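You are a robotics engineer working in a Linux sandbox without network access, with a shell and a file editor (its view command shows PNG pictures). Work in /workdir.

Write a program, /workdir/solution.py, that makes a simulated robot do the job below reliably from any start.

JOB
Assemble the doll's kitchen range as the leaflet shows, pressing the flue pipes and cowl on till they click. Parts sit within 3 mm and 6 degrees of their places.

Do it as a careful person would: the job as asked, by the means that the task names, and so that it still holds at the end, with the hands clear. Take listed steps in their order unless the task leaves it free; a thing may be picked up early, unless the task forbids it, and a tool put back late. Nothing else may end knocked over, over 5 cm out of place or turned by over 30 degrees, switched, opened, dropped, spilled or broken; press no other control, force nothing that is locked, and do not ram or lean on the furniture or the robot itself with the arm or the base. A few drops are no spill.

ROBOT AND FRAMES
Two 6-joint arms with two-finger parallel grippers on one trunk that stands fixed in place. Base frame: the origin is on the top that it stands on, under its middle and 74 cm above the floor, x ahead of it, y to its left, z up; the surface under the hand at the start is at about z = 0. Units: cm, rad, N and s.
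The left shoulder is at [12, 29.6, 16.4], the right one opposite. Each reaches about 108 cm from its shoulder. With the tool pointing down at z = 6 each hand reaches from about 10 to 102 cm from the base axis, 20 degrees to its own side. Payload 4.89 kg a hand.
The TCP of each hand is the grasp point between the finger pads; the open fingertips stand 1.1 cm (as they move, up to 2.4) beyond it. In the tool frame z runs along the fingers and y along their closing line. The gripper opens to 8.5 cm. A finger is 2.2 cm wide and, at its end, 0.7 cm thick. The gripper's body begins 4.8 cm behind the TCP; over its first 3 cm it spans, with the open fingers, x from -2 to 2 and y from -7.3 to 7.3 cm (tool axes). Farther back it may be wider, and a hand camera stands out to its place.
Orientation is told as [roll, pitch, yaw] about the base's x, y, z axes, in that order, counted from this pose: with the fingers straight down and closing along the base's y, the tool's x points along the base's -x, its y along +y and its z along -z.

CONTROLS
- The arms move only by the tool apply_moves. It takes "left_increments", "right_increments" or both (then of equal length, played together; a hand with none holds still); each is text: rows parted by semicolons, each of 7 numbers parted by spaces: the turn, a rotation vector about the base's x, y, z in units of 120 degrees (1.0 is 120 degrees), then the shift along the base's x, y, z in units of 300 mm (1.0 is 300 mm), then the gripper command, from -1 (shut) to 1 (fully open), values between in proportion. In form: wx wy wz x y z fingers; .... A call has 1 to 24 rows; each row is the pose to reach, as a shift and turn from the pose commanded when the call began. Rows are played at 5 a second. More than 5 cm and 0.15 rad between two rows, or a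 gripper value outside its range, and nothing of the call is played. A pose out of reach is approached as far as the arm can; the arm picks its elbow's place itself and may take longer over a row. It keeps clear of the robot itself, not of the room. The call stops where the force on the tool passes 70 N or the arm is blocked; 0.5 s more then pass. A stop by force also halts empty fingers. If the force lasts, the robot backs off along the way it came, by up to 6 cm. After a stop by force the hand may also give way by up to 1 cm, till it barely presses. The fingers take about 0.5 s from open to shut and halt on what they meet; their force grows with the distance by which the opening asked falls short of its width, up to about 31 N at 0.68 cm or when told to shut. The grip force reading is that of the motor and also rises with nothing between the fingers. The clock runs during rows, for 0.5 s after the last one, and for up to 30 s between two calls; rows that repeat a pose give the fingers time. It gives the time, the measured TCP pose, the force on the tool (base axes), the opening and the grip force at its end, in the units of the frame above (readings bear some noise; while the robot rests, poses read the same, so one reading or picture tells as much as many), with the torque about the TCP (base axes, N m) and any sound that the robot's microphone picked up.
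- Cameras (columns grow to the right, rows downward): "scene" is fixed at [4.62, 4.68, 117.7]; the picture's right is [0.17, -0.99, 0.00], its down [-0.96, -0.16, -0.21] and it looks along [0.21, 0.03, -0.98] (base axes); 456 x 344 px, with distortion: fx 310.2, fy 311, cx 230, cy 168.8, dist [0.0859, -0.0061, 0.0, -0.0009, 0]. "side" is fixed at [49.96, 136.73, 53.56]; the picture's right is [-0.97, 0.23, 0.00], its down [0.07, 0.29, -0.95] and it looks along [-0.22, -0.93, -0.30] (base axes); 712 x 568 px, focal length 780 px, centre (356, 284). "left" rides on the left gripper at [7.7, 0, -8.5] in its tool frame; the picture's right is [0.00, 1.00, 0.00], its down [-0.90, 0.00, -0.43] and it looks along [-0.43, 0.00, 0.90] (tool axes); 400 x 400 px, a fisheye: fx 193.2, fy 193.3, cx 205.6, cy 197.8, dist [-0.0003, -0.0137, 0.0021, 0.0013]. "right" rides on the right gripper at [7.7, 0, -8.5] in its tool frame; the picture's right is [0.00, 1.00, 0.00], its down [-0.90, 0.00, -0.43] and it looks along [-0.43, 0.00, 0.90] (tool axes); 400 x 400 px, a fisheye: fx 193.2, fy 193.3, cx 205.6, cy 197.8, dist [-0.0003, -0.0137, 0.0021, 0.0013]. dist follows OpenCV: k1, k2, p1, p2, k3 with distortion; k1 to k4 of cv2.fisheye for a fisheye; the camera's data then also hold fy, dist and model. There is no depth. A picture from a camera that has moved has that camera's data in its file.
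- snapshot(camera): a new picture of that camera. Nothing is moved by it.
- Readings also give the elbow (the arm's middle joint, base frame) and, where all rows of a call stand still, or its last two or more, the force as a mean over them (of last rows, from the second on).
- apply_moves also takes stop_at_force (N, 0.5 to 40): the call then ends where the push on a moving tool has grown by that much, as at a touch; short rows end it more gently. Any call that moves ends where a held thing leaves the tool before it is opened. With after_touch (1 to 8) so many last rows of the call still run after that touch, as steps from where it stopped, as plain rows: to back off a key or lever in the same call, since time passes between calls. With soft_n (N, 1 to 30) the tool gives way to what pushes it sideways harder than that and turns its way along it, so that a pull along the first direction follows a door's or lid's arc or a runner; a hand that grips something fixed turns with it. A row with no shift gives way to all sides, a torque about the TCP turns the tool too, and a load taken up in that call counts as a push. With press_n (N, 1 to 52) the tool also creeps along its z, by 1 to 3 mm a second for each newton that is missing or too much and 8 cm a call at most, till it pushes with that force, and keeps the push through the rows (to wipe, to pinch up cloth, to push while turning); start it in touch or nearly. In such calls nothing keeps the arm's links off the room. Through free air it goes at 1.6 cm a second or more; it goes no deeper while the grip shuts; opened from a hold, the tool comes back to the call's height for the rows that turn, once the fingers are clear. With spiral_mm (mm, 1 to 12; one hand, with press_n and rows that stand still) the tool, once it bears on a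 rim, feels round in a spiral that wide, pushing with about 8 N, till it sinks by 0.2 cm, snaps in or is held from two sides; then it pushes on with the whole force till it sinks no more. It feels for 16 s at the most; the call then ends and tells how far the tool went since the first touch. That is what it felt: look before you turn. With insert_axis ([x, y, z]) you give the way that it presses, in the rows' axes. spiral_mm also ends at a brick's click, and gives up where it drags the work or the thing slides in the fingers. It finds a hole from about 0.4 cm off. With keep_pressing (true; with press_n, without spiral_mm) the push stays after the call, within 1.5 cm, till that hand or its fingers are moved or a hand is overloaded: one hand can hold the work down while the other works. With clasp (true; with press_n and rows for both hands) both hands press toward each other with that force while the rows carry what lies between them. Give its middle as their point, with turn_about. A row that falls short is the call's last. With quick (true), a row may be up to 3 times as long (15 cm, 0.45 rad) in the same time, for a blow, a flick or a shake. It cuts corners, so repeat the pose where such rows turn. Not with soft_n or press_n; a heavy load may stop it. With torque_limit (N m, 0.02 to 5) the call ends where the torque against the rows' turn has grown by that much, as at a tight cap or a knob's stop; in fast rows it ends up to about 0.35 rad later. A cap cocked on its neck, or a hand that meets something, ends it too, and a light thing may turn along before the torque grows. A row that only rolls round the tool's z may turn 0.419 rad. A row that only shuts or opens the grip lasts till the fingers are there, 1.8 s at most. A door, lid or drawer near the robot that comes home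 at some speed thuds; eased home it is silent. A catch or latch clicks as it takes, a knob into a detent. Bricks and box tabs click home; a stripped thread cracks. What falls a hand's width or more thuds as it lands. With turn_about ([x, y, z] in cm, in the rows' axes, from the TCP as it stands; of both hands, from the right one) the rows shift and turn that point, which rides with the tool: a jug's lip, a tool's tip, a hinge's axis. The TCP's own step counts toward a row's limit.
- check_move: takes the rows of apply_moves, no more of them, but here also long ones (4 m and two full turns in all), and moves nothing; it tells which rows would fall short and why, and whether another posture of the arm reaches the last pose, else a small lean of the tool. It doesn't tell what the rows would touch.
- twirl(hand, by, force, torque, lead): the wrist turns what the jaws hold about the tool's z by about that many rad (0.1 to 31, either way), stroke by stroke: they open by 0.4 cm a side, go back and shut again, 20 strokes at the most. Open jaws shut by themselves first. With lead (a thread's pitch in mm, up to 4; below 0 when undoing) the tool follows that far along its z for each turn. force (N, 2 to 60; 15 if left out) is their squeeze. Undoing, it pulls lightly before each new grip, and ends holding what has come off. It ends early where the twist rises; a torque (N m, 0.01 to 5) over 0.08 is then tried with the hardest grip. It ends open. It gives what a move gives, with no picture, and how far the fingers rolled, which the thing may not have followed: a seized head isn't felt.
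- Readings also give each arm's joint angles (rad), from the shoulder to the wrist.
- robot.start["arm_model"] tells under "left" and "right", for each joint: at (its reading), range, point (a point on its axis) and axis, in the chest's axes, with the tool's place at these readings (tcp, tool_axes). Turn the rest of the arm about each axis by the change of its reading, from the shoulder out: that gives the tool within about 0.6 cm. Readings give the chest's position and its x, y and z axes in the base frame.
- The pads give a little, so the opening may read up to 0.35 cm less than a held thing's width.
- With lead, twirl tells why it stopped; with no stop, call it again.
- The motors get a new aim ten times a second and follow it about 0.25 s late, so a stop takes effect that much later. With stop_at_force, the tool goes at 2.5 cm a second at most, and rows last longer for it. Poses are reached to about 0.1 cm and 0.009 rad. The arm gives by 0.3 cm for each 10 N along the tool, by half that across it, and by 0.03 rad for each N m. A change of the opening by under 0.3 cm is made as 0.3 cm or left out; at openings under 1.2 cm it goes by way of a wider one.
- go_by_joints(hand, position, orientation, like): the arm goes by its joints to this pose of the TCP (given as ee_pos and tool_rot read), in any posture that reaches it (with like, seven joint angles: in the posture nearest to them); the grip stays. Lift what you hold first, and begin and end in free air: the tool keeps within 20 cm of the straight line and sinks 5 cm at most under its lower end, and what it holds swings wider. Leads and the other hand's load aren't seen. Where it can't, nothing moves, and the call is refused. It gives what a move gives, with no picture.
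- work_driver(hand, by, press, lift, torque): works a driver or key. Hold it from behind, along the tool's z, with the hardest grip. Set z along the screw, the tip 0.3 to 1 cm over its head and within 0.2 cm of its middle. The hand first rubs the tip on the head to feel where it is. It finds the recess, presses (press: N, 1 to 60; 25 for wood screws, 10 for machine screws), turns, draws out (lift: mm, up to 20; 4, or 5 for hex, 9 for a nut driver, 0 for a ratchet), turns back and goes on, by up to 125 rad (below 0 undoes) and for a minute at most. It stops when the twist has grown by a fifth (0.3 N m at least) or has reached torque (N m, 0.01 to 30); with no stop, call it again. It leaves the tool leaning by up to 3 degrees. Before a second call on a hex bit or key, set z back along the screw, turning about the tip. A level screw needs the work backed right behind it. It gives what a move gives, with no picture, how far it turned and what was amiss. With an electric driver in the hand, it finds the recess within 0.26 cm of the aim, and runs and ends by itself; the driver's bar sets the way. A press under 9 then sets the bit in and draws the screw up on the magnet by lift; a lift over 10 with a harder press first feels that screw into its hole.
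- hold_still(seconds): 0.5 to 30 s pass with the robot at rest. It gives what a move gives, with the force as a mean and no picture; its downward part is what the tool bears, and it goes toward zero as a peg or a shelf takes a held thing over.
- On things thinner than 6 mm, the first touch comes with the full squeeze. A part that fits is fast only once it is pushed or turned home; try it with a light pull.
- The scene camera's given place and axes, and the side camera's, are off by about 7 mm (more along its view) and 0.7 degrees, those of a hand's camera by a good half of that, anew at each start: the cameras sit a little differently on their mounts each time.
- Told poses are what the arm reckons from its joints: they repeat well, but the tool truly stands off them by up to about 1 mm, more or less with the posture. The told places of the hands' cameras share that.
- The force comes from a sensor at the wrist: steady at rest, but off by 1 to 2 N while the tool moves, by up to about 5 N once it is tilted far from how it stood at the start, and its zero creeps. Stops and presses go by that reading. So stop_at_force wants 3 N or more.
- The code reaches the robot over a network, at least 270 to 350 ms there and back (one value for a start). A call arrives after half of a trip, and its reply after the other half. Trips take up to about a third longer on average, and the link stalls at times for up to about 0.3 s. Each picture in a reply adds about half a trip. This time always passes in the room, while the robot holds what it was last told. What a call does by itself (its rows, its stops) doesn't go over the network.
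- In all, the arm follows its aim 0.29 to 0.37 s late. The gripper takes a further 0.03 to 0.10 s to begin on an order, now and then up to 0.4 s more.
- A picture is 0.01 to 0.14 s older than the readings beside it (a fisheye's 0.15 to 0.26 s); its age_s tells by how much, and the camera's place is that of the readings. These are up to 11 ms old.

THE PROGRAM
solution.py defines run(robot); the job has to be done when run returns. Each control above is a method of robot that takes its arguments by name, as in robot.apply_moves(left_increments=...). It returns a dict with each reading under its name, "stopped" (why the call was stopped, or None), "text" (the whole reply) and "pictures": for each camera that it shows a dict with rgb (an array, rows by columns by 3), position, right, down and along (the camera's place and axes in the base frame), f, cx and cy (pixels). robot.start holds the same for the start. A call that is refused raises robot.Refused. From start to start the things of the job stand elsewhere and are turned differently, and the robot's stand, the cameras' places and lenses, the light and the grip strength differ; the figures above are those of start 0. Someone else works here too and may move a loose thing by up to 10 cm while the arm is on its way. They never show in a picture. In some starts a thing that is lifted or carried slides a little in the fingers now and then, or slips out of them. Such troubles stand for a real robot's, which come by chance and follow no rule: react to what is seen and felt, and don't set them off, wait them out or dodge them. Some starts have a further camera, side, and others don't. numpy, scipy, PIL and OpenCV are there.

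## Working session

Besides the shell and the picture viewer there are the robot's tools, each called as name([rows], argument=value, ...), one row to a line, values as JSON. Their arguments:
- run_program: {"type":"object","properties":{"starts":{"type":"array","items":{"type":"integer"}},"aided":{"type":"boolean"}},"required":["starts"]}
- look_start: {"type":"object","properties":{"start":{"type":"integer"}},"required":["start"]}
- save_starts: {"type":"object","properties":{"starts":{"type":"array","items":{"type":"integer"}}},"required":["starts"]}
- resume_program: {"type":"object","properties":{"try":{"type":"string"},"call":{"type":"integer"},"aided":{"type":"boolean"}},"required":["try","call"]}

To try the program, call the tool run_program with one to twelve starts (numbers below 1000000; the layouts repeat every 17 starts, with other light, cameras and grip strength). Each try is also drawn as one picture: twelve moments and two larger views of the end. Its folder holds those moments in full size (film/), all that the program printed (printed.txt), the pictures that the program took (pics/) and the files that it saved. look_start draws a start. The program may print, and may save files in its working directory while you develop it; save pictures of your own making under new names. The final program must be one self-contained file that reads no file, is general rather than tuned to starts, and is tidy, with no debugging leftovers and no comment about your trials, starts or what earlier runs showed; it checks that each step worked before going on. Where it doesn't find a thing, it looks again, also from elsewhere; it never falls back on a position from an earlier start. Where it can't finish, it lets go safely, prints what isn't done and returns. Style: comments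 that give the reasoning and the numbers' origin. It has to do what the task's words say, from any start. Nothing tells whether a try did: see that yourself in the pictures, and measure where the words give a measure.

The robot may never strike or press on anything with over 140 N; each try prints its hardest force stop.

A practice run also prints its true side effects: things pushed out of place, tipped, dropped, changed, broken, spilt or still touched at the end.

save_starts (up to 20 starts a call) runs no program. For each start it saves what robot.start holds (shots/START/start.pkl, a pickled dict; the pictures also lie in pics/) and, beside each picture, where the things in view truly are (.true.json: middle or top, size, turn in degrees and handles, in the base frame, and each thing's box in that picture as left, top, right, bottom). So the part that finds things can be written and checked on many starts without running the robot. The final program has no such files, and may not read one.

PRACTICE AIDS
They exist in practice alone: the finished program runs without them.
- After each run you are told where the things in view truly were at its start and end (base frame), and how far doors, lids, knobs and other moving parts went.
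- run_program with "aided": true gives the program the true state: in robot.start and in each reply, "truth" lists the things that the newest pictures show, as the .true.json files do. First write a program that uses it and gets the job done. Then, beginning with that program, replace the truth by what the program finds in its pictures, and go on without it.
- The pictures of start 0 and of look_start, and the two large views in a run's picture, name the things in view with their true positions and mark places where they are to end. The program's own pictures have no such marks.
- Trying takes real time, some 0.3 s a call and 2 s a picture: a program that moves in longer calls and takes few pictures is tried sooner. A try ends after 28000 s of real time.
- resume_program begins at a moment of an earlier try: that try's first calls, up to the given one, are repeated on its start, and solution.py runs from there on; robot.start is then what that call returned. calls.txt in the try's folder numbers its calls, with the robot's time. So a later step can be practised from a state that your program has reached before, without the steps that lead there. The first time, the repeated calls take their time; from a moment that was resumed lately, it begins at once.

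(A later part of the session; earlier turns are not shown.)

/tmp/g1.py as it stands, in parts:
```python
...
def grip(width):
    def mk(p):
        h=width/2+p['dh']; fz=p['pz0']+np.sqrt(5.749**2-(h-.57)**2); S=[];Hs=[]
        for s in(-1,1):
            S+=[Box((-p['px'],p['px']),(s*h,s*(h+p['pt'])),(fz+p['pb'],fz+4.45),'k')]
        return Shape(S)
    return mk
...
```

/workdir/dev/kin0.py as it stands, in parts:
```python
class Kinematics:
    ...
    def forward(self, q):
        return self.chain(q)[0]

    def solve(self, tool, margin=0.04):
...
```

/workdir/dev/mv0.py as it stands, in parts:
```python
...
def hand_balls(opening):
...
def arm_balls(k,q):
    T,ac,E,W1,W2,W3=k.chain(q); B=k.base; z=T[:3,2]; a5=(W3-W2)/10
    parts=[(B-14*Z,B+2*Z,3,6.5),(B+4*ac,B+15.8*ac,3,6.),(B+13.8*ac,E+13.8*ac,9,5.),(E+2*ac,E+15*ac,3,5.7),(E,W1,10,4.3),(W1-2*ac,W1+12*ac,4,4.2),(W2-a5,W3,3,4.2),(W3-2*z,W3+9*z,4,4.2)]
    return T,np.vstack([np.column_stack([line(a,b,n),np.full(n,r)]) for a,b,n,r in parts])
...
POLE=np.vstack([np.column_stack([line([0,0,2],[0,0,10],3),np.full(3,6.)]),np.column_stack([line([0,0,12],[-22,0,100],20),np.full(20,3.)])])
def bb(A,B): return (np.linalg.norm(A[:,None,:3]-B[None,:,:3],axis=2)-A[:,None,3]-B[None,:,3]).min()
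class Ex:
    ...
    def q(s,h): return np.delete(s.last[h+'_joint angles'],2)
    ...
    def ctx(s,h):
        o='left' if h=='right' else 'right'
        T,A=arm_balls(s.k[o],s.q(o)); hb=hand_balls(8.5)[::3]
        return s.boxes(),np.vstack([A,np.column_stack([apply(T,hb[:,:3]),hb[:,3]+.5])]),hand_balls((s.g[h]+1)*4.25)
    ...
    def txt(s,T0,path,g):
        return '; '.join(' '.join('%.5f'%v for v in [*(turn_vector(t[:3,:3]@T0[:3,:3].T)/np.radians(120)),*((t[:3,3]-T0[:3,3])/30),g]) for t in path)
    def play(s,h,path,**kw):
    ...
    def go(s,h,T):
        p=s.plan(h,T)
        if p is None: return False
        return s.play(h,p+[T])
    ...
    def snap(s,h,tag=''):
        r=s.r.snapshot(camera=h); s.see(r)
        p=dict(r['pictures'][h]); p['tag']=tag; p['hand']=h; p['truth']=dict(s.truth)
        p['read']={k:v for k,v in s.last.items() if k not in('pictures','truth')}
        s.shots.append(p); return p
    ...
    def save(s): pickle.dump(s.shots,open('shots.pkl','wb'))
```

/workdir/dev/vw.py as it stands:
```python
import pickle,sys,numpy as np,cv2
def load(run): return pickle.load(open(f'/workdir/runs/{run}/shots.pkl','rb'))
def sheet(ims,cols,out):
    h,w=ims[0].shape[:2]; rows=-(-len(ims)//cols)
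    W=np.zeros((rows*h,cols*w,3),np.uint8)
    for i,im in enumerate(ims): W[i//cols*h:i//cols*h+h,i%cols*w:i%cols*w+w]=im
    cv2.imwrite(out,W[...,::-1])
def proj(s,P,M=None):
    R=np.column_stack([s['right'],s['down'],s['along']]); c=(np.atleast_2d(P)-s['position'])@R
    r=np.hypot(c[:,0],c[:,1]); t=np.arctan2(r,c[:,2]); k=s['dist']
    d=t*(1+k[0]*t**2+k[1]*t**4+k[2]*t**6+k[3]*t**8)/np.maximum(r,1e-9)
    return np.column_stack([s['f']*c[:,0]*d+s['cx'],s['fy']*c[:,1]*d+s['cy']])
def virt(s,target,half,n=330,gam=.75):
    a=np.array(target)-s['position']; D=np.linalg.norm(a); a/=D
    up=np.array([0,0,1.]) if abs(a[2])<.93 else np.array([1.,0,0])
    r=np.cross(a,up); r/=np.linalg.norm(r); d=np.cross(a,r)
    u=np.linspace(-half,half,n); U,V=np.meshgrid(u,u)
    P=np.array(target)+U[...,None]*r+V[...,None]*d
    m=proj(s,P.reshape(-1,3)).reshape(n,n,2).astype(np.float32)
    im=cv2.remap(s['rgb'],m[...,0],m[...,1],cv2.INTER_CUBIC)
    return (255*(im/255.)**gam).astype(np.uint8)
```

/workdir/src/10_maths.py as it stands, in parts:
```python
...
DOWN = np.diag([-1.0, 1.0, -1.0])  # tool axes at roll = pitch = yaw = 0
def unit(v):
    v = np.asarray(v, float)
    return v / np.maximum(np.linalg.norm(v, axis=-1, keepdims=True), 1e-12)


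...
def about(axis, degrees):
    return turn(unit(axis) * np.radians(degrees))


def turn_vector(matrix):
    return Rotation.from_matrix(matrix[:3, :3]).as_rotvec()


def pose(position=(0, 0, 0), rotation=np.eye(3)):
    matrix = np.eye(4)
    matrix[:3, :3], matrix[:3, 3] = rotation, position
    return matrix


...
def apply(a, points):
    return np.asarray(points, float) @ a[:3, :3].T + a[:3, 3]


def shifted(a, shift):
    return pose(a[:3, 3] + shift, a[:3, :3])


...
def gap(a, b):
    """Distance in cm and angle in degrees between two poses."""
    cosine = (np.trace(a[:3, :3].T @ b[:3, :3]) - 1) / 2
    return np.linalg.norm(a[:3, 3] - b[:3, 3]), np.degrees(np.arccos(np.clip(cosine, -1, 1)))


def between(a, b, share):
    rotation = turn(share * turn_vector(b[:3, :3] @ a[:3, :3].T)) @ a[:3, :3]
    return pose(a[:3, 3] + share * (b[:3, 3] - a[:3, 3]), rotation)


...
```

```bash
cd /workdir && cat > /tmp/lf.py <<'E'
import pickle,json,numpy as np,cv2
from vw import *
S=load('002_start0')
def grid(c,yaw,n=22):
    a=np.radians(yaw+90); r=np.array([np.sin(a),-np.cos(a),0]); b=np.array([np.cos(a),np.sin(a),0])
    up=b*np.sin(np.radians(36))+np.array([0,0,np.cos(np.radians(36))])
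    u=np.arange(-21,21,1/n); v=np.arange(16.3,-16.3,-1/n); U,V=np.meshgrid(u,v)
    return np.array(c)+U[...,None]*r+V[...,None]*up
P=grid([61.2,2.4,13.3],-90,30); best=np.full(P.shape[:2],1e9); out=np.zeros(P.shape,np.uint8)
for s in S[1:]:
    m=proj(s,P.reshape(-1,3)).reshape(*P.shape[:2],2).astype(np.float32)
    im=cv2.remap(s['rgb'],m[...,0],m[...,1],cv2.INTER_CUBIC)
    d=np.linalg.norm(P-s['position'],axis=2)+100*((m[...,1]>235)|(m[...,1]<5)|(m[...,0]<5)|(m[...,0]>395))
    k=d<best; out[k]=im[k]; best[k]=d[k]
cv2.imwrite('/tmp/a.png',out[...,::-1])
E
./py /tmp/lf.py
```

```text
(no output)
```

View /tmp/a.png

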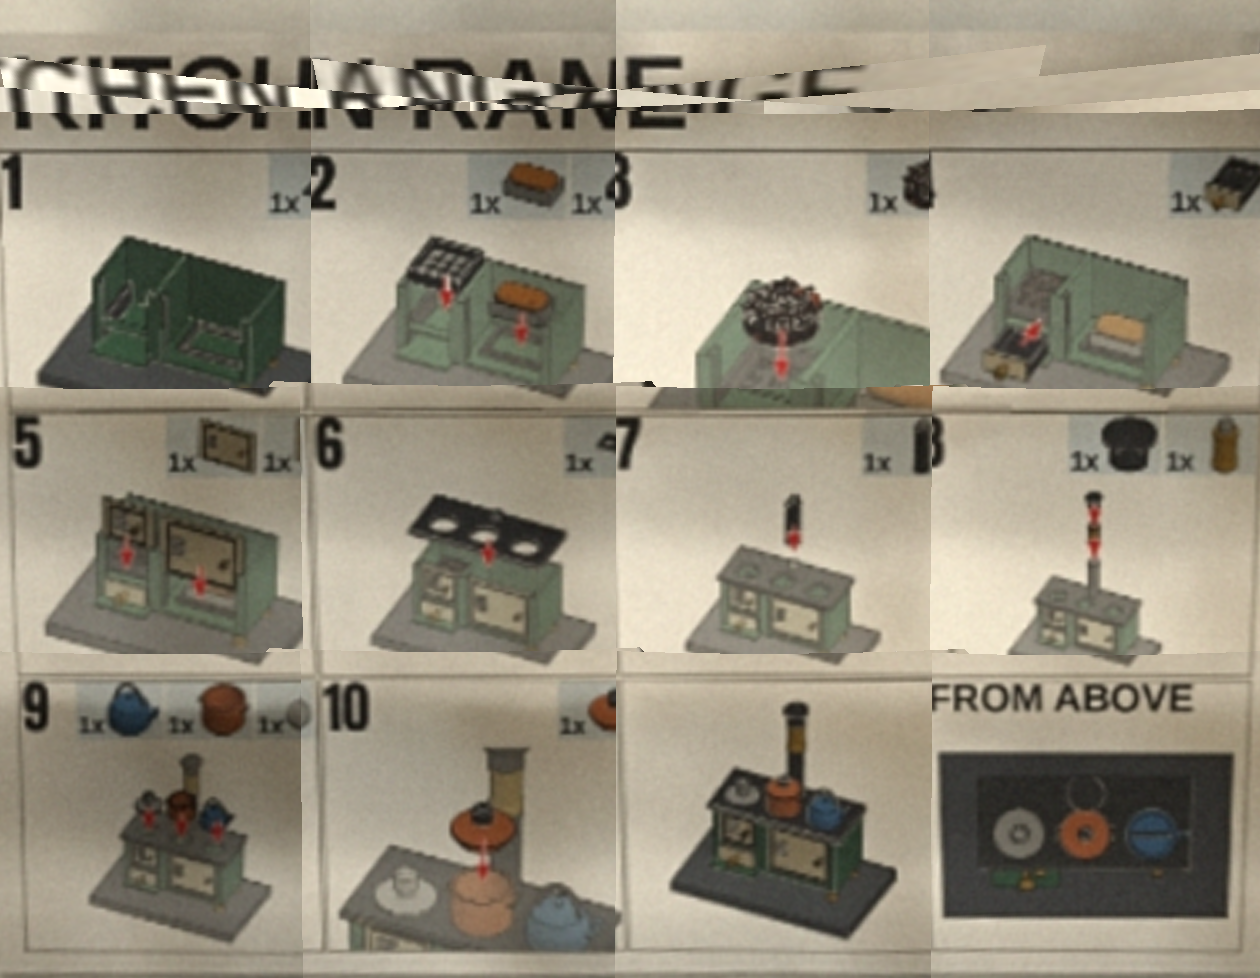

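```bash
cd /workdir && cat > /tmp/lf2.py <<'E'
import pickle,json,numpy as np,cv2
from vw import *
def grid(c,yaw,n=22):
    a=np.radians(yaw+90); r=np.array([np.sin(a),-np.cos(a),0]); b=np.array([np.cos(a),np.sin(a),0])
    up=b*np.sin(np.radians(36))+np.array([0,0,np.cos(np.radians(36))])
    u=np.arange(-2,22,1/n); v=np.arange(-5,-17,-1/n); U,V=np.meshgrid(u,v)
    return np.array(c)+U[...,None]*r+V[...,None]*up
ims=[]
for i in range(17):
    st=pickle.load(open(f'shots/{i}/start.pkl','rb'))
    L=[t for c in('scene','right','left') for t in json.load(open(f'shots/{i}/pics/000_{c}.true.json'))['things'] if 'leaf' in t['name']][0]
    P=grid(np.array(L['centre'])+[-.8,0,0],L['yaw'],11); best=None
    for c in('left','right'):
        s=st['pictures'][c]; m=proj(s,P.reshape(-1,3)).reshape(*P.shape[:2],2).astype(np.float32)
        d=np.linalg.norm(P-s['position'],axis=2).mean()+100*((m[...,1]>395)|(m[...,1]<5)|(m[...,0]<5)|(m[...,0]>395)).mean()
        if best is None or d<best[0]: best=(d,cv2.remap(s['rgb'],m[...,0],m[...,1],cv2.INTER_CUBIC))
    ims.append((255*(best[1]/255.)**.7).astype(np.uint8))
sheet(ims,4,'/tmp/a.png')
E
./py /tmp/lf2.py
```

```text
(no output)
```

View /tmp/a.png

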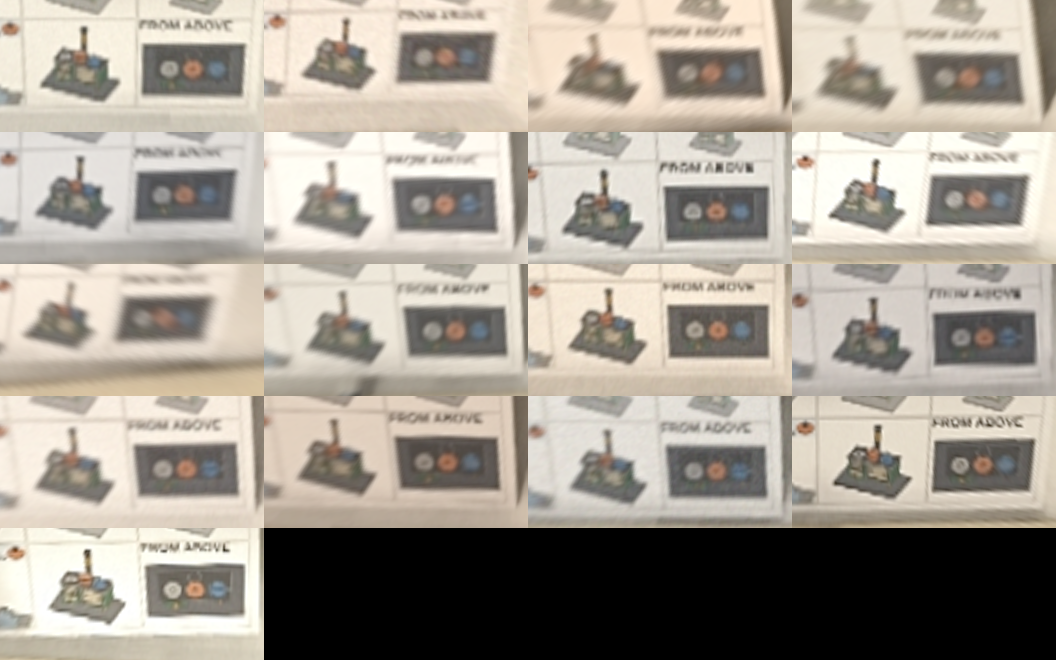

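```bash
cd /workdir
cat > dev/lay.py <<'E'
import json,numpy as np,cv2,glob
def truth(i):
    T={}
    for f in sorted(glob.glob(f'/workdir/shots/{i}/pics/*.true.json')):
        for t in json.load(open(f))['things']: T[t['name']]=t
    return T
SH={'fire grate':'grate','glowing coal heap':'coal','loaf tin':'tin','ash pan':'pan','fire door panel':'fdoor','oven door panel':'odoor','hob plate':'hob','hotplate cover':'cover','stew pot':'pot','stew pot lid':'lid','tiny kettle':'kettle','long flue pipe':'long','brass flue pipe':'brass','flue cowl':'cowl'}
if __name__=='__main__':
    for n,s in SH.items():
        print(s)
        print('  '+' | '.join('%d:%.0f,%.0f%s'%(i,t[n]['centre'][0],t[n]['centre'][1],(' t%d'%t[n]['tilt'] if t[n]['tilt']>2 and s not in('long','brass') else '')) if n in t else '%d:?'%i for i in range(17) for t in [truth(i)]))
    print([truth(i)['beige project board']['centre'][1] for i in range(17)])
    ims=[]
    for i in range(17):
        im=np.full((200,330,3),255,np.uint8); s=3.
        def P(x,y): return (int(165-y*s),int(175-x*s))
        T=truth(i); yb=T['beige project board']['centre'][1]
        cv2.rectangle(im,P(17.5,yb-39),P(49.5,yb+39),(180,200,220),-1); cv2.rectangle(im,P(19,yb-9),P(29.5,yb+9),(60,100,60),-1)
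        for c,r in(((6,42),7.5),((6,-42),7.5),((0,0),5.5)): cv2.circle(im,P(*c),int(r*s),(120,120,120),-1)
        for n,k in SH.items():
            if n in T:
                t=T[n]; sz=t['size'][:2] if t['tilt']<60 else [t['size'][0],t['size'][2]]
                b=cv2.boxPoints(((t['centre'][0],t['centre'][1]),sz,t['yaw'])); cv2.fillPoly(im,[np.array([P(*p) for p in b])],(0,0,220))
                cv2.putText(im,k[:3],P(t['centre'][0]+2,t['centre'][1]+3),0,.33,(0,0,0),1,cv2.LINE_AA)
        cv2.putText(im,str(i),(5,15),0,.5,(0,0,0),1); ims.append(im[...,::-1])
    from vw import sheet; sheet(ims,4,'/tmp/a.png')
E
./py dev/lay.py
```

```text
grate
  0:18,20 | 1:18,17 | 2:? | 3:12,25 | 4:13,8 | 5:10,8 | 6:23,42 | 7:16,32 t12 | 8:16,20 t13 | 9:20,37 t13 | 10:11,12 | 11:26,20 | 12:20,34 | 13:11,24 | 14:12,22 | 15:17,25 t15 | 16:8,6
coal
  0:22,38 | 1:18,31 | 2:? | 3:22,48 | 4:7,24 | 5:27,30 | 6:25,34 | 7:24,10 | 8:18,26 | 9:16,11 t23 | 10:6,25 | 11:17,32 t31 | 12:25,23 | 13:11,2 | 14:11,0 | 15:14,10 | 16:5,24
tin
  0:3,27 | 1:24,20 | 2:26,43 | 3:9,17 | 4:19,44 | 5:21,32 | 6:2,30 | 7:14,12 t90 | 8:27,23 | 9:9,-0 | 10:20,36 | 11:15,22 t13 | 12:19,25 | 13:25,30 | 14:27,44 | 15:27,27 | 16:10,27
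pan
  0:28,26 | 1:37,1 | 2:33,-7 | 3:38,-5 | 4:37,-5 | 5:39,-5 | 6:33,7 | 7:36,4 | 8:28,4 | 9:34,14 | 10:39,24 | 11:39,0 | 12:30,12 | 13:41,20 | 14:39,-2 | 15:47,4 | 16:30,22
fdoor
  0:38,40 t90 | 1:44,23 t90 | 2:41,35 t90 | 3:41,33 t90 | 4:42,37 t90 | 5:31,26 t90 | 6:44,32 t90 | 7:36,30 t90 | 8:33,16 t90 | 9:27,26 t90 | 10:46,32 t90 | 11:45,38 t90 | 12:42,24 t90 | 13:48,26 t90 | 14:46,13 t90 | 15:44,22 t90 | 16:38,38 t90
odoor
  0:37,32 | 1:37,27 | 2:37,32 | 3:37,32 | 4:37,32 | 5:37,22 | 6:37,32 | 7:37,22 | 8:37,12 | 9:37,22 | 10:37,32 | 11:37,32 | 12:37,22 | 13:37,27 | 14:37,32 | 15:37,22 | 16:37,32
hob
  0:39,20 | 1:39,14 | 2:39,6 | 3:39,14 | 4:46,10 | 5:44,13 | 6:44,18 | 7:41,-7 | 8:40,-7 | 9:41,2 | 10:41,1 | 11:38,15 | 12:39,10 | 13:38,-4 | 14:39,20 | 15:36,-8 | 16:39,20
cover
  0:10,-16 | 1:9,8 | 2:11,-4 | 3:18,-24 | 4:22,-33 t30 | 5:11,-14 | 6:3,-14 | 7:8,1 | 8:7,-13 | 9:22,-24 | 10:23,-12 | 11:20,-33 t30 | 12:14,-7 | 13:26,-25 | 14:24,-26 | 15:10,-0 | 16:20,-33 t34
pot
  0:23,-30 | 1:24,-24 | 2:4,-27 | 3:20,-33 t44 | 4:22,-6 | 5:24,-27 | 6:18,-16 | 7:25,-16 | 8:20,-32 | 9:14,-18 | 10:21,-30 | 11:26,-28 | 12:13,-16 | 13:18,-21 | 14:18,-13 | 15:10,-7 | 16:16,-22 t27
lid
  0:10,11 | 1:16,-31 t7 | 2:26,-6 | 3:26,-16 | 4:5,-21 | 5:5,-10 | 6:17,-6 t35 | 7:19,-32 | 8:13,-19 | 9:15,-28 | 10:12,-6 | 11:24,-18 | 12:21,-27 | 13:20,-31 | 14:17,-26 t40 | 15:20,-40 | 16:26,-29
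kettle
  0:44,6 | 1:28,-18 | 2:46,-14 | 3:45,4 | 4:47,-7 | 5:33,-14 | 6:46,-13 | 7:37,-16 | 8:30,-33 | 9:40,-21 | 10:43,-15 | 11:45,-8 | 12:37,-3 | 13:46,13 | 14:27,-8 | 15:42,-25 | 16:43,-2
long
  0:39,-3 | 1:44,-9 | 2:46,-4 | 3:44,-15 | 4:39,7 | 5:41,-24 | 6:28,-8 | 7:33,-24 | 8:38,-27 | 9:47,-11 | 10:46,-10 | 11:33,-5 | 12:32,-10 | 13:34,-17 | 14:27,-14 | 15:33,4 | 16:27,-7
brass
  0:35,-16 | 1:33,-23 | 2:36,-24 | 3:39,-21 | 4:39,-21 | 5:42,-27 | 6:36,-21 | 7:37,-36 | 8:38,-48 | 9:29,-29 | 10:37,-20 | 11:34,-28 | 12:27,-29 | 13:38,-20 | 14:29,-28 | 15:31,-40 | 16:42,-18
cowl
  0:41,-14 | 1:44,-3 | 2:39,-14 | 3:46,-2 | 4:29,-14 | 5:46,-8 | 6:44,-5 | 7:43,-16 | 8:46,-18 | 9:47,-7 | 10:33,13 | 11:28,-10 | 12:40,-14 | 13:26,-17 | 14:40,7 | 15:44,-13 | 16:40,6Traceback (most recent call last):
  File "/workdir/dev/lay.py", line 12, in <module>
    print([truth(i)['beige project board']['centre'][1] for i in range(17)])
           ~~~~~~~~^^^^^^^^^^^^^^^^^^^^^^^
KeyError: 'beige project board'
```

```bash
cd /workdir && sed -i "s/    print(\[truth(i).*$//; s/yb=T\['beige project board'\]\['centre'\]\[1\]/yb=T['oven door panel']['centre'][1]-25/; s/for n,s in SH.items():/for n,s in []:/" dev/lay.py && ./py dev/lay.py; ls shots/2/pics; python3 -c "
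import json,glob
for f in glob.glob('shots/2/pics/*.true.json'): print(f,[t['name'] for t in json.load(open(f))['things']])"
```

```text
000_left.json
000_left.png
000_left.true.json
000_right.json
000_right.png
000_right.true.json
000_scene.json
000_scene.png
000_scene.true.json
000_side.json
000_side.png
000_side.true.json
shots/2/pics/000_side.true.json ['loaf tin', 'ash pan', 'fire door panel', 'oven door panel', 'hob plate', 'hotplate cover', 'stew pot', 'stew pot lid', 'tiny kettle', 'long flue pipe', 'brass flue pipe', 'flue cowl', 'range leaflet', 'beige project board', 'range body']
shots/2/pics/000_scene.true.json ['loaf tin', 'ash pan', 'fire door panel', 'oven door panel', 'hob plate', 'hotplate cover', 'stew pot', 'stew pot lid', 'tiny kettle', 'long flue pipe', 'brass flue pipe', 'flue cowl', 'range leaflet', 'beige project board', 'range body']
shots/2/pics/000_right.true.json ['loaf tin', 'ash pan', 'fire door panel', 'oven door panel', 'hob plate', 'hotplate cover', 'stew pot', 'stew pot lid', 'tiny kettle', 'long flue pipe', 'brass flue pipe', 'flue cowl', 'range leaflet', 'beige project board', 'range body']
shots/2/pics/000_left.true.json ['loaf tin', 'ash pan', 'fire door panel', 'oven door panel', 'hob plate', 'hotplate cover', 'stew pot', 'stew pot lid', 'tiny kettle', 'long flue pipe', 'brass flue pipe', 'flue cowl', 'range leaflet', 'beige project board', 'range body']
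```

View /tmp/a.png

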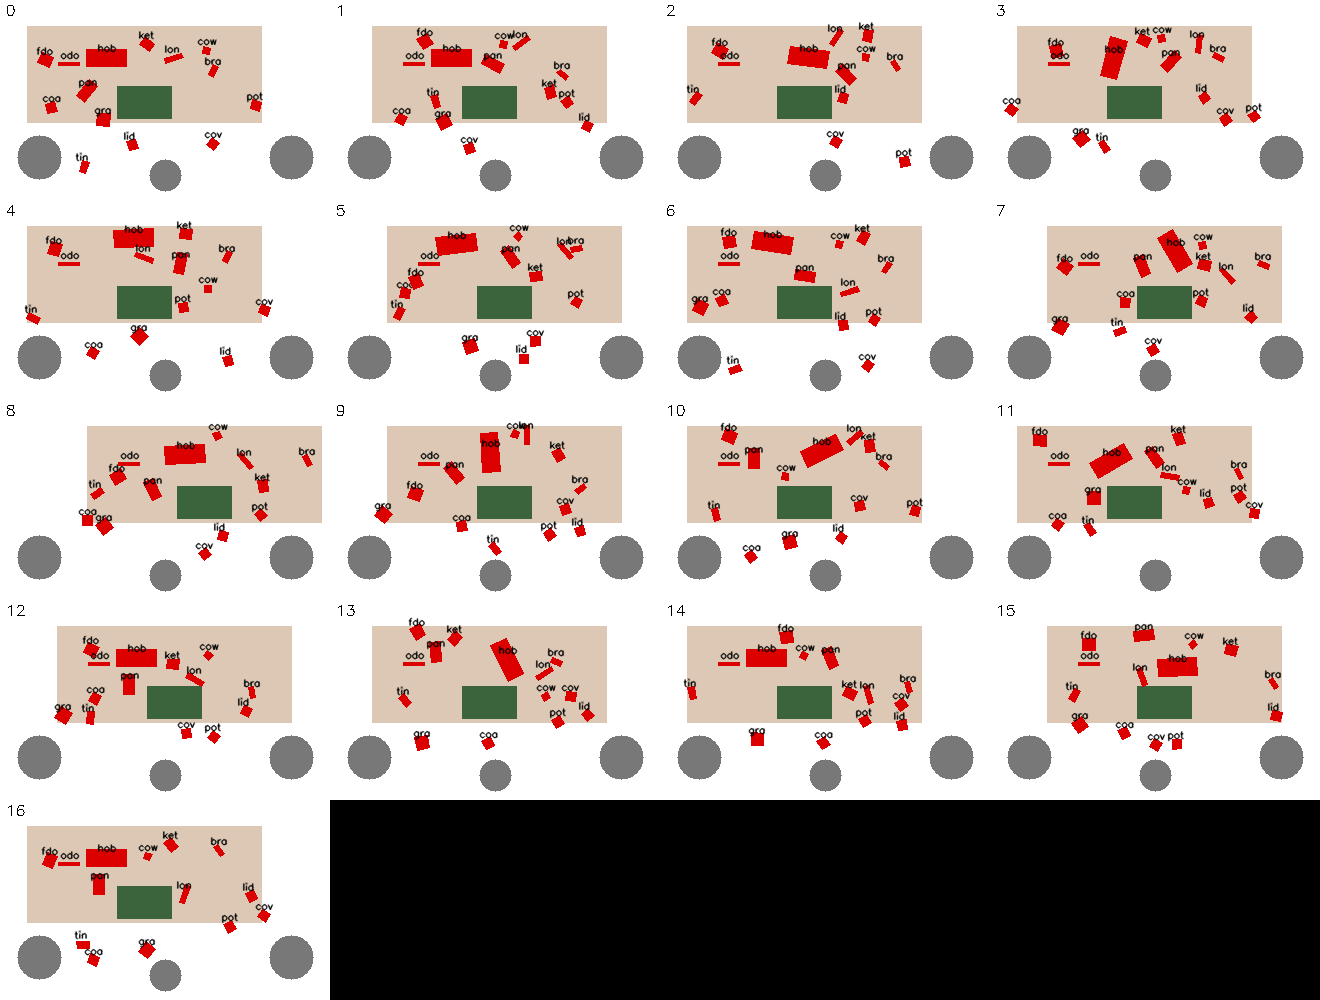

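```bash
cd /workdir
python3 - <<'E'
import json,glob,pickle
for i in range(17):
    T={}
    for f in glob.glob(f'shots/{i}/pics/*.true.json'):
        for t in json.load(open(f))['things']: T[t['name']]=t
    print(i,[n for n in T if 'board' in n or 'body' in n])
st=pickle.load(open('shots/0/start.pkl','rb'))
print(st['arm_model']['left']['range'],st['arm_model']['right']['range']); print([k for k in st]); 
T=json.load(open('shots/2/pics/000_scene.true.json'))['things']; print(T[-1])
E
cat > dev/mk0.sh <<'E'
#!/bin/sh
cd /workdir; cat src/10_maths.py src/20_shapes.py dev/kin0.py dev/mv0.py $1 > solution.py; python3 -m py_compile solution.py
E
chmod +x dev/mk0.sh
cat > /tmp/e1.py <<'E'
def run(robot):
    e=Ex(robot); h='right'; np.set_printoptions(suppress=True,precision=3,linewidth=150)
    def chk(h,path):
        t=time.time(); r=robot.check_move(**{h+'_increments':e.txt(e.T(h),path,1)}); print({k:v for k,v in r.items() if k!='truth'},round(time.time()-t,1))
    chk(h,[pose([30,-4,25],DOWN),pose([9,0,25],DOWN),pose([9,0,3],DOWN),pose([20,0,20],DOWN)])
    chk(h,[pose([30,-4,25],DOWN),pose([30,-4,-3],DOWN)])
    chk(h,[pose([30,-4,25],DOWN),pose([30,-4,15],DOWN)])
    chk(h,[pose([30,-4,25],DOWN),pose([30,40,15],DOWN)])
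    T=pose([30,-4,18],about(Z,90)@DOWN); e.go(h,T)
    def err(T): M=e.T(h); return (M[:3,3]-T[:3,3]).round(3),turn_vector(M[:3,:3]@T[:3,:3].T).round(4),e.last['time'],e.last[h+'_ft_force'],e.last[h+'_torque']
    print('arrive',err(T))
    for i in range(3): e.play(h,[T,T]); print('again',err(T))
    for i in range(2):
        e.last=robot.apply_moves(right_increments='0 0 0 0 0 0 1'); print('zero',err(T))
    for d in([.05,0,0],[.05,0,0],[-.1,0,0],[0,.05,0],[0,.05,0],[0,-.1,0],[0,0,-.3],[0,0,-.3],[0,0,.6],[0,0,-1],[0,0,-1],[.03,0,0],[.03,0,0],[.03,0,0]):
        T=shifted(T,d); e.play(h,[T,T]); print(d,err(T))
    print('open loop')
    for d in([.05,0,0],[.05,0,0],[-.1,0,0],[0,.05,0],[0,.05,0],[0,-.1,0],[0,0,-.3],[0,0,-.3],[0,0,.6],[0,0,-1],[0,0,-1],[.03,0,0],[.03,0,0],[.03,0,0]):
        T2=shifted(T,d); e.last=robot.apply_moves(right_increments=e.txt(T,[T2,T2],1)); T=T2; print(d,err(T))
    print(e.last['text'])
E
dev/mk0.sh /tmp/e1.py
```

```text
0 ['beige project board']
1 ['beige project board']
2 ['beige project board', 'range body']
3 []
4 ['beige project board']
5 ['beige project board']
6 ['beige project board']
7 ['beige project board']
8 ['beige project board']
9 []
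10 ['beige project board']
11 ['beige project board']
12 ['beige project board']
13 ['beige project board']
14 ['beige project board']
15 ['beige project board']
16 ['beige project board']
[[-2.96706, 2.96706], [-1.65806, 1.95477], [0.0, 0.0], [0.03491, 2.86234], [-1.15192, 4.76475], [-2.96706, 2.96706], [-3.05433, 3.05433]] [[-2.96706, 2.96706], [-1.65806, 1.95477], [0.0, 0.0], [0.03491, 2.86234], [-1.15192, 4.76475], [-2.96706, 2.96706], [-3.05433, 3.05433]]
['stopped', 'text', 'time', 'left_ee_pos', 'left_tool_rot', 'left_ft_force', 'left_torque', 'left_width', 'left_grip_force', 'left_joint angles', 'left_elbow', 'right_ee_pos', 'right_tool_rot', 'right_ft_force', 'right_torque', 'right_width', 'right_grip_force', 'right_joint angles', 'right_elbow', 'chest position', 'chest axes', 'pictures', 'arm_model']
{'name': 'range body', 'centre': [24.3, 7.0, 5.1], 'size': [18.0, 10.5, 8.4], 'yaw': -90.0, 'tilt': 0, 'foot_top_z': [0.9, 9.3], 'box': [187, 140, 235, 196]}
```

run_program(starts=[0], aided=true)

```text
start 0: the program ran to its end; ended at 54 s after 38 calls; force stops 0; side effects: none; picture: runs/005_start0/film.png
truly, at the start (base frame, cm): fire grate middle [18.4, 20.5, 1.6], turned 178.0 degrees; glowing coal heap middle [22.4, 37.9, 1.8], turned -165.0 degrees; loaf tin middle [2.7, 26.9, 1.1], turned 163.0 degrees; ash pan middle [28.0, 25.9, 1.8], turned 50.0 degrees; fire door panel middle [38.3, 39.8, 1.3], turned -114.0 degrees; oven door panel middle [37.0, 32.0, 3.7], turned -90.0 degrees; hob plate middle [39.1, 19.5, 1.9], turned -90.0 degrees; hotplate cover middle [10.4, -16.1, 1.1], turned 139.0 degrees; stew pot middle [23.2, -30.3, 2.2], turned 165.0 degrees; stew pot lid middle [9.9, 10.8, 1.0], turned -76.0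 degrees; tiny kettle middle [43.6, 5.9, 3.0], turned -128.0 degrees; long flue pipe middle [38.9, -2.9, 1.7], turned -162.0 degrees; brass flue pipe middle [34.7, -16.2, 1.7], turned -116.0 degrees; flue cowl middle [41.4, -13.8, 2.0], turned -12.0 degrees; range leaflet middle [61.4, 2.4, 13.3], turned -90.0 degrees; beige project board middle [33.5, 7.0, 1.1], turned -90.0 degrees
truly, at the end (base frame, cm): fire grate middle [18.4, 20.5, 1.6], turned 178.0 degrees; glowing coal heap middle [22.4, 37.9, 1.8], turned -165.0 degrees; loaf tin middle [2.7, 26.9, 1.1], turned 163.0 degrees; ash pan middle [28.0, 25.9, 1.8], turned 50.0 degrees; fire door panel middle [38.3, 39.8, 1.3], turned -114.0 degrees; oven door panel middle [37.0, 32.0, 3.7], turned -90.0 degrees; hob plate middle [39.1, 19.5, 1.9], turned -90.0 degrees; hotplate cover middle [10.4, -16.1, 1.1], turned 139.0 degrees; stew pot middle [23.2, -30.3, 2.2], turned 165.0 degrees; stew pot lid middle [9.9, 10.8, 1.0], turned -76.0 degrees; tiny kettle middle [43.6, 5.9, 3.0], turned -128.0 degrees; long flue pipe middle [38.9, -2.9, 1.7], turned -162.0 degrees; brass flue pipe middle [34.7, -16.2, 1.7], turned -116.0 degrees; flue cowl middle [41.4, -13.8, 2.0], turned -12.0 degrees; range body middle [24.2, 7.0, 5.1], turned -90.0 degrees; beige project board middle [33.5, 7.0, 1.1], turned -90.0 degrees
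([0.002, 0.   , 0.001]), 33.1, [-1.3, 0.1, -0.1], [-0.02, -0.17, -0.02])
open loop
[0.05, 0, 0] (array([-0.01,  0.01, -0.03]), array([0.002, 0.   , 0.   ]), 34.6, [-0.9, -0.2, 0.2], [0.01, -0.12, -0.02])
[0.05, 0, 0] (array([-0.06,  0.01, -0.02]), array([0.002, 0.   , 0.001]), 36.1, [-1.1, -0.1, -0.2], [0.0, -0.14, -0.02])
[-0.1, 0, 0] (array([ 0.04,  0.01, -0.02]), array([0.002, 0.   , 0.   ]), 37.5, [-0.9, -0.3, 0.0], [0.03, -0.12, -0.01])
[0, 0.05, 0] (array([ 0.05,  0.05, -0.04]), array([0.002, 0.   , 0.001]), 39.0, [-1.0, -0.3, -1.0], [0.02, -0.13, -0.01])
[0, 0.05, 0] (array([ 0.05,  0.  , -0.04]), array([0.002, 0.   , 0.   ]), 40.4, [-0.8, -0.2, -1.0], [0.0, -0.11, -0.01])
[0, -0.1, 0] (array([ 0.06,  0.01, -0.02]), array([0.002, 0.   , 0.   ]), 42.0, [-1.0, -0.3, -1.8], [0.03, -0.13, -0.01])
[0, 0, -0.3] (array([ 0.06,  0.02, -0.06]), array([0.002, 0.   , 0.001]), 43.5, [-0.9, -0.3, 0.1], [0.02, -0.12, 0.0])
[0, 0, -0.3] (array([ 0.05,  0.03, -0.05]), array([0.002, 0.   , 0.   ]), 44.9, [-1.1, 0.5, 0.1], [-0.07, -0.15, -0.01])
[0, 0, 0.6] (array([ 0.04,  0.02, -0.04]), array([0.002, 0.   , 0.001]), 46.4, [-0.2, -1.2, -0.6], [0.17, -0.04, -0.03])
[0, 0, -1] (array([-0.04,  0.01, -0.04]), array([0.002, 0.   , 0.001]), 47.8, [0.0, -0.2, -0.1], [0.01, 0.0, -0.01])
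[0, 0, -1] (array([-0.04,  0.02, -0.03]), array([0.002, 0.   , 0.001]), 49.3, [-0.7, 0.0, -0.1], [0.0, -0.09, 0.0])
[0.03, 0, 0] (array([ 0.01,  0.04, -0.04]), array([0.002, 0.   , 0.   ]), 50.8, [-0.4, -0.2, 0.0], [0.03, -0.06, 0.0])
[0.03, 0, 0] (array([-0.02,  0.04, -0.03]), array([0.002, 0.   , 0.   ]), 52.3, [-0.5, -0.2, -0.3], [0.03, -0.08, 0.0])
[0.03, 0, 0] (array([-0.05,  0.04, -0.03]), array([0.002, 0.   , 0.001]), 53.8, [-0.3, -0.3, -0.2], [0.03, -0.04, 0.0])
time: 53.8
left_ee_pos: [56.53, 51.61, 26.48]
left_tool_rot: [0.002, 0.002, -0.002]
left_ft_force: [-0.3, 0.2, 0.0]
left_torque: [-0.03, -0.04, 0.0]
left_width: 8.52
left_grip_force: 0.0
left_joint angles: [-0.45, 0.031, 0.0, 1.751, 1.782, 1.574, -0.452]
left_elbow: [7.49, 42.01, 58.9]
right_ee_pos: [30.13, -3.96, 13.97]
right_tool_rot: [0.0, -0.002, 1.572]
right_ft_force: [-0.3, -0.3, -0.2]
right_torque: [0.03, -0.04, 0.0]
right_width: 8.52
right_grip_force: 0.1
right_joint angles: [0.703, -0.007, 0.0, 2.135, 2.129, 1.569, -0.869]
right_elbow: [5.3, -41.71, 58.88]
right joints allow a turn about the tool's z of: [3.84, -2.094]
chest position: [-0.0, -0.0, 16.42]
chest axes: [[1.0, 0.0, 0.0], [0.0, 1.0, 0.0], [0.0, 0.0, 1.0]]
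```

```bash
cd /workdir && head -32 runs/005_start0/printed.txt | cut -c1-700
```

```text
{'stopped': None, 'text': "right hand would fall short: row 3 (row 3: the arm would meet the robot's body; short by 7.4 cm and 0.0 rad; another posture of the arm reaches the last pose)", 'right hand would fall short': "row 3 (row 3: the arm would meet the robot's body; short by 7.4 cm and 0.0 rad; another posture of the arm reaches the last pose)", 'pictures': {}} 0.6
{'stopped': None, 'text': 'every row is in reach', 'every row is in reach': '', 'pictures': {}} 0.5
{'stopped': None, 'text': 'every row is in reach', 'every row is in reach': '', 'pictures': {}} 0.6
{'stopped': None, 'text': 'every row is in reach', 'every row is in reach': '', 'pictures': {}} 0.5
arrive (array([ 0.  , -0.06, -0.01]), array([-0.   , -0.002, -0.002]), 5.1, [1.1, -0.3, -0.6], [0.05, 0.17, 0.0])
again (array([-0.01,  0.04, -0.01]), array([-0.002, -0.002, -0.002]), 6.5, [0.0, 0.0, -0.6], [0.0, 0.02, 0.0])
again (array([-0.01,  0.04,  0.  ]), array([-0.   , -0.002, -0.002]), 8.0, [-0.2, -0.1, -0.7], [0.02, -0.01, 0.0])
again (array([ 0.  ,  0.  , -0.01]), array([0.005, 0.005, 0.003]), 9.4, [0.0, 0.5, -0.6], [-0.07, 0.01, -0.01])
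zero (array([ 0.  , -0.01, -0.01]), array([0.005, 0.005, 0.003]), 10.9, [-0.2, 0.4, -0.6], [-0.06, -0.03, -0.01])
zero (array([ 0.  , -0.01, -0.01]), array([0.005, 0.005, 0.003]), 12.3, [-0.1, 0.2, -0.1], [-0.03, -0.01, -0.01])
[0.05, 0, 0] (array([ 0.04,  0.02, -0.03]), array([-0.003,  0.003,  0.003]), 13.9, [-0.7, 0.2, -0.4], [-0.04, -0.1, -0.01])
[0.05, 0, 0] (array([-0.02,  0.01,  0.07]), array([-0.004, -0.005,  0.003]), 15.3, [-0.2, -0.4, -0.5], [0.04, -0.02, -0.03])
[-0.1, 0, 0] (array([ 0.  , -0.08,  0.01]), array([ 0.005,  0.005, -0.004]), 16.8, [-0.6, -1.2, -0.6], [0.17, -0.08, -0.02])
[0, 0.05, 0] (array([-0.01,  0.  , -0.01]), array([-0.004, -0.005, -0.004]), 18.2, [-0.9, -0.4, -0.5], [0.05, -0.11, 0.0])
[0, 0.05, 0] (array([ 0.02,  0.04, -0.01]), array([0.004, 0.004, 0.004]), 19.7, [-0.8, -0.2, -0.6], [0.04, -0.12, -0.02])
[0, -0.1, 0] (array([ 0.04, -0.04, -0.01]), array([0.004, 0.004, 0.004]), 21.3, [-0.5, -0.3, -0.4], [0.05, -0.08, -0.02])
[0, 0, -0.3] (array([-0.02,  0.01,  0.  ]), array([-0.004, -0.007, -0.005]), 22.7, [-0.2, 0.1, -0.3], [-0.02, -0.02, -0.01])
[0, 0, -0.3] (array([-0.06,  0.02,  0.04]), array([0.001, 0.   , 0.001]), 24.2, [-0.4, -0.1, 0.0], [0.01, -0.06, -0.02])
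[0, 0, 0.6] (array([ 0.03, -0.06, -0.04]), array([0.001, 0.   , 0.   ]), 25.7, [-0.8, -0.4, -1.0], [0.05, -0.11, -0.02])
[0, 0, -1] (array([0.03, 0.07, 0.04]), array([0.001, 0.   , 0.   ]), 27.2, [-0.4, 0.3, 0.1], [-0.05, -0.04, 0.0])
[0, 0, -1] (array([-0.05, -0.03, -0.03]), array([0.001, 0.   , 0.   ]), 28.6, [-0.7, -0.2, 0.0], [0.01, -0.1, 0.0])
[0.03, 0, 0] (array([ 0.03,  0.01, -0.04]), array([-0.007, -0.002,  0.002]), 30.1, [-0.6, 0.3, -0.1], [-0.07, -0.08, -0.01])
[0.03, 0, 0] (array([-0.02, -0.02,  0.08]), array([0.002, 0.   , 0.   ]), 31.6, [-0.9, 0.4, 0.0], [-0.08, -0.13, -0.02])
[0.03, 0, 0] (array([-0.06,  0.02, -0.05]), array([0.002, 0.   , 0.001]), 33.1, [-1.3, 0.1, -0.1], [-0.02, -0.17, -0.02])
open loop
[0.05, 0, 0] (array([-0.01,  0.01, -0.03]), array([0.002, 0.   , 0.   ]), 34.6, [-0.9, -0.2, 0.2], [0.01, -0.12, -0.02])
[0.05, 0, 0] (array([-0.06,  0.01, -0.02]), array([0.002, 0.   , 0.001]), 36.1, [-1.1, -0.1, -0.2], [0.0, -0.14, -0.02])
[-0.1, 0, 0] (array([ 0.04,  0.01, -0.02]), array([0.002, 0.   , 0.   ]), 37.5, [-0.9, -0.3, 0.0], [0.03, -0.12, -0.01])
[0, 0.05, 0] (array([ 0.05,  0.05, -0.04]), array([0.002, 0.   , 0.001]), 39.0, [-1.0, -0.3, -1.0], [0.02, -0.13, -0.01])
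[0, 0.05, 0] (array([ 0.05,  0.  , -0.04]), array([0.002, 0.   , 0.   ]), 40.4, [-0.8, -0.2, -1.0], [0.0, -0.11, -0.01])
[0, -0.1, 0] (array([ 0.06,  0.01, -0.02]), array([0.002, 0.   , 0.   ]), 42.0, [-1.0, -0.3, -1.8], [0.03, -0.13, -0.01])
[0, 0, -0.3] (array([ 0.06,  0.02, -0.06]), array([0.002, 0.   , 0.001]), 43.5, [-0.9, -0.3, 0.1], [0.02, -0.12, 0.0])
```

```bash
cd /workdir
cat > /tmp/e2.py <<'E'
import re
def run(robot):
    e=Ex(robot); rs=np.random.RandomState(1); out=[]
    PARK=np.array([-2.8,-.3,1.3,1.0,np.pi/2,0])
    def jgo(h,q):
        k=e.k[h]; path=[]; cur=e.T(h); Ts=[k.forward(a) for a in np.linspace(e.q(h),q,400)]
        for a,b in zip(Ts,Ts[1:]):
            d,w=gap(cur,b)
            if d>4.6 or w>8: path.append(a); cur=a
        e.play(h,path+[Ts[-1]]*2); print(h,e.q(h),e.last['time'])
    hb=hand_balls(8.5)[::2]
    def parts(h,q,other):
        T,A=arm_balls(e.k[h],q); H=np.column_stack([apply(T,hb[:,:3]),hb[:,3]]); M=np.vstack([A[6:],H])
        return [(M,POLE),(M,other),(np.vstack([A[-7:],H]),A[:15]),(H,A[18:27])]
    for h,o in(('right','left'),('left','right')):
        jgo(o,np.r_[e.q(o)[0],PARK[1:]]); jgo(o,PARK)
        s=e.k[h].side; hub=np.array([.35,-.15,1.9,1.75,np.pi/2,0])
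        if h=='left': jgo(h,np.r_[0,PARK[1:]])
        jgo(h,hub); e.snap(h); other=e.ctx(h)[1]; k=e.k[h]
        for call in range(170):
            if call==110: e.grip(h,-1)
            rows=[]; probes=[]; q0=e.q(h); L=0;W=0; last=e.T(h)
            for tr in range(3000):
                if len(rows)>17: break
                a=rs.uniform(0,6.28); R=about([np.cos(a),np.sin(a),0],rs.choice([0,0,15,25,35,45,60]))@about(Z,rs.uniform(0,360))@DOWN
                A=pose([rs.uniform(-3,35),rs.uniform(-50,50),rs.choice([3,4,6,10,16,22])],R); q=k.solve(A,.1)
                if q is None: continue
                P=parts(h,q,other); c=[bb(*p) for p in P]; j=int(np.argmin(c))
                if not 5<c[j]<9: continue
                U,V=P[j]; D=np.linalg.norm(U[:,None,:3]-V[None,:,:3],axis=2)-U[:,None,3]-V[None,:,3]; iu,iv=np.unravel_index(D.argmin(),D.shape)
                B=shifted(A,unit((V[iv,:3]-U[iu,:3])*[1,1,.3]+rs.randn(3)*[2,2,0])*12)
                if k.solve(between(A,B,.6),.02) is None: continue
                qs=np.linspace(q0,q,6)[1:]
                if min(min(bb(*p) for p in parts(h,x,other)) for x in qs)<5: continue
                new=[k.forward(x) for x in qs[[1,3]]]+[A,B,A]; g=np.array([gap(a,b) for a,b in zip([last]+new,new)]).sum(0)
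                if L+g[0]>380 or W+g[1]>690: break
                L+=g[0];W+=g[1]; rows+=new; probes.append((len(rows)-1,A,B)); q0=q; last=A
            try: t=robot.check_move(**{h+'_increments':e.txt(e.T(h),rows,e.g[h])})['text']
            except robot.Refused as x: print('refused',x); continue
            if call<4: print(t)
            out.append((h,e.q(o),e.g[h],probes,t))
        e.grip(h,1)
    pickle.dump(out,open('probes.pkl','wb')); e.save()
E
dev/mk0.sh /tmp/e2.py
```

```text
(no output)
```

run_program(starts=[0], aided=true)

```text
start 0: the program ran to its end; ended at 184 s after 353 calls; force stops 0; side effects: none; picture: runs/006_start0/film.png
truly, at the start (base frame, cm): fire grate middle [18.4, 20.5, 1.6], turned 178.0 degrees; glowing coal heap middle [22.4, 37.9, 1.8], turned -165.0 degrees; loaf tin middle [2.7, 26.9, 1.1], turned 163.0 degrees; ash pan middle [28.0, 25.9, 1.8], turned 50.0 degrees; fire door panel middle [38.3, 39.8, 1.3], turned -114.0 degrees; oven door panel middle [37.0, 32.0, 3.7], turned -90.0 degrees; hob plate middle [39.1, 19.5, 1.9], turned -90.0 degrees; hotplate cover middle [10.4, -16.1, 1.1], turned 139.0 degrees; stew pot middle [23.2, -30.3, 2.2], turned 165.0 degrees; stew pot lid middle [9.9, 10.8, 1.0], turned -76.0 degrees; tiny kettle middle [43.6, 5.9, 3.0], turned -128.0 degrees; long flue pipe middle [38.9, -2.9, 1.7], turned -162.0 degrees; brass flue pipe middle [34.7, -16.2, 1.7], turned -116.0 degrees; flue cowl middle [41.4, -13.8, 2.0], turned -12.0 degrees; range leaflet middle [61.4, 2.4, 13.3], turned -90.0 degrees; beige project board middle [33.5, 7.0, 1.1], turned -90.0 degrees
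truly, at the end (base frame, cm): fire grate middle [18.4, 20.5, 1.6], turned 178.0 degrees; glowing coal heap middle [22.4, 37.9, 1.8], turned -165.0 degrees; ash pan middle [28.0, 25.9, 1.8], turned 50.0 degrees; fire door panel middle [38.3, 39.8, 1.3], turned -114.0 degrees; oven door panel middle [37.0, 32.0, 3.7], turned -90.0 degrees; hob plate middle [39.1, 19.5, 1.9], turned -90.0 degrees; hotplate cover middle [10.4, -16.1, 1.1], turned 139.0 degrees; stew pot middle [23.2, -30.3, 2.2], turned 165.0 degrees; stew pot lid middle [9.9, 10.8, 1.0], turned -76.0 degrees; tiny kettle middle [43.6, 5.9, 3.0], turned -128.0 degrees; long flue pipe middle [38.9, -2.9, 1.7], turned -162.0 degrees; brass flue pipe middle [34.7, -16.2, 1.7], turned -116.0 degrees; flue cowl middle [41.4, -13.8, 2.0], turned -12.0 degrees; beige project board middle [33.5, 7.0, 1.1], turned -90.0 degrees; range leaflet middle [61.4, 2.4, 13.3], turned -90.0 degrees; range body middle [24.2, 7.0, 5.1], turned -90.0 degrees
short left [39.2 43.2 54. ] 13.18 9.6 stopped in row 7 (left hand): the arm was blocked; the commanded pose is now the measured one []
left [-0.449 -0.185  1.478  1.29   1.574 -0.164] 2.0
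left [-2.805 -0.302  1.302  1.002  1.564 -0.005] 7.3
right [ 0.351 -0.15   1.897  1.747  1.574  0.005] 9.6
right hand would fall short: row 4, 5, 9, 10, 14, 15, 19 (row 4: the arm would meet the other arm; short by 8.1 cm and 0.0 rad; another posture of the arm reaches the last pose)
right hand would fall short: row 4, 5, 18, 19, 20 (row 4: the arm would meet the other arm; short by 7.4 cm and 0.0 rad; another posture of the arm reaches the last pose)
right hand would fall short: row 4, 9, 10, 14, 19, 20 (row 4: the arm would meet the robot's body; short by 4.2 cm and 0.0 rad; another posture of the arm reaches the last pose)
right hand would fall short: row 4, 9, 10, 14, 15 (row 4: the arm would meet the robot's body; short by 3.5 cm and 0.0 rad; another posture of the arm reaches the last pose)
right [ 0.353 -0.302  1.3    1.002  1.571 -0.002] 92.1
short right [-18.2 -64.8  54. ] 53.35 107.4 stopped in row 12 (right hand): the arm was blocked; the commanded pose is now the measured one []
right [-0.942 -0.302  1.295  0.991  1.559 -0.017] 95.3
left [ 0.002 -0.3    1.299  1.     1.574  0.003] 100.8
left [ 0.347 -0.152  1.901  1.749  1.566 -0.002] 103.6
left hand would fall short: row 4, 5, 9, 14, 19, 20 (row 4: the arm would meet the robot's body; short by 4.9 cm and 0.0 rad; another posture of the arm reaches the last pose)
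left hand would fall short: row 4, 8, 9, 10, 11, 19, 20 (row 4: the arm would meet the other arm; short by 3.6 cm and 0.0 rad; another posture of the arm reaches the last pose)
left hand would fall short: row 4, 5, 9, 10, 14, 19, 20 (row 4: the arm would meet the other arm; short by 4.7 cm and 0.0 rad; another posture of the arm reaches the last pose)
left hand would fall short: row 4, 5, 14, 19 (row 4: the arm would meet the robot's body; short by 4.5 cm and 0.0 rad; another posture of the arm reaches the last pose)
```

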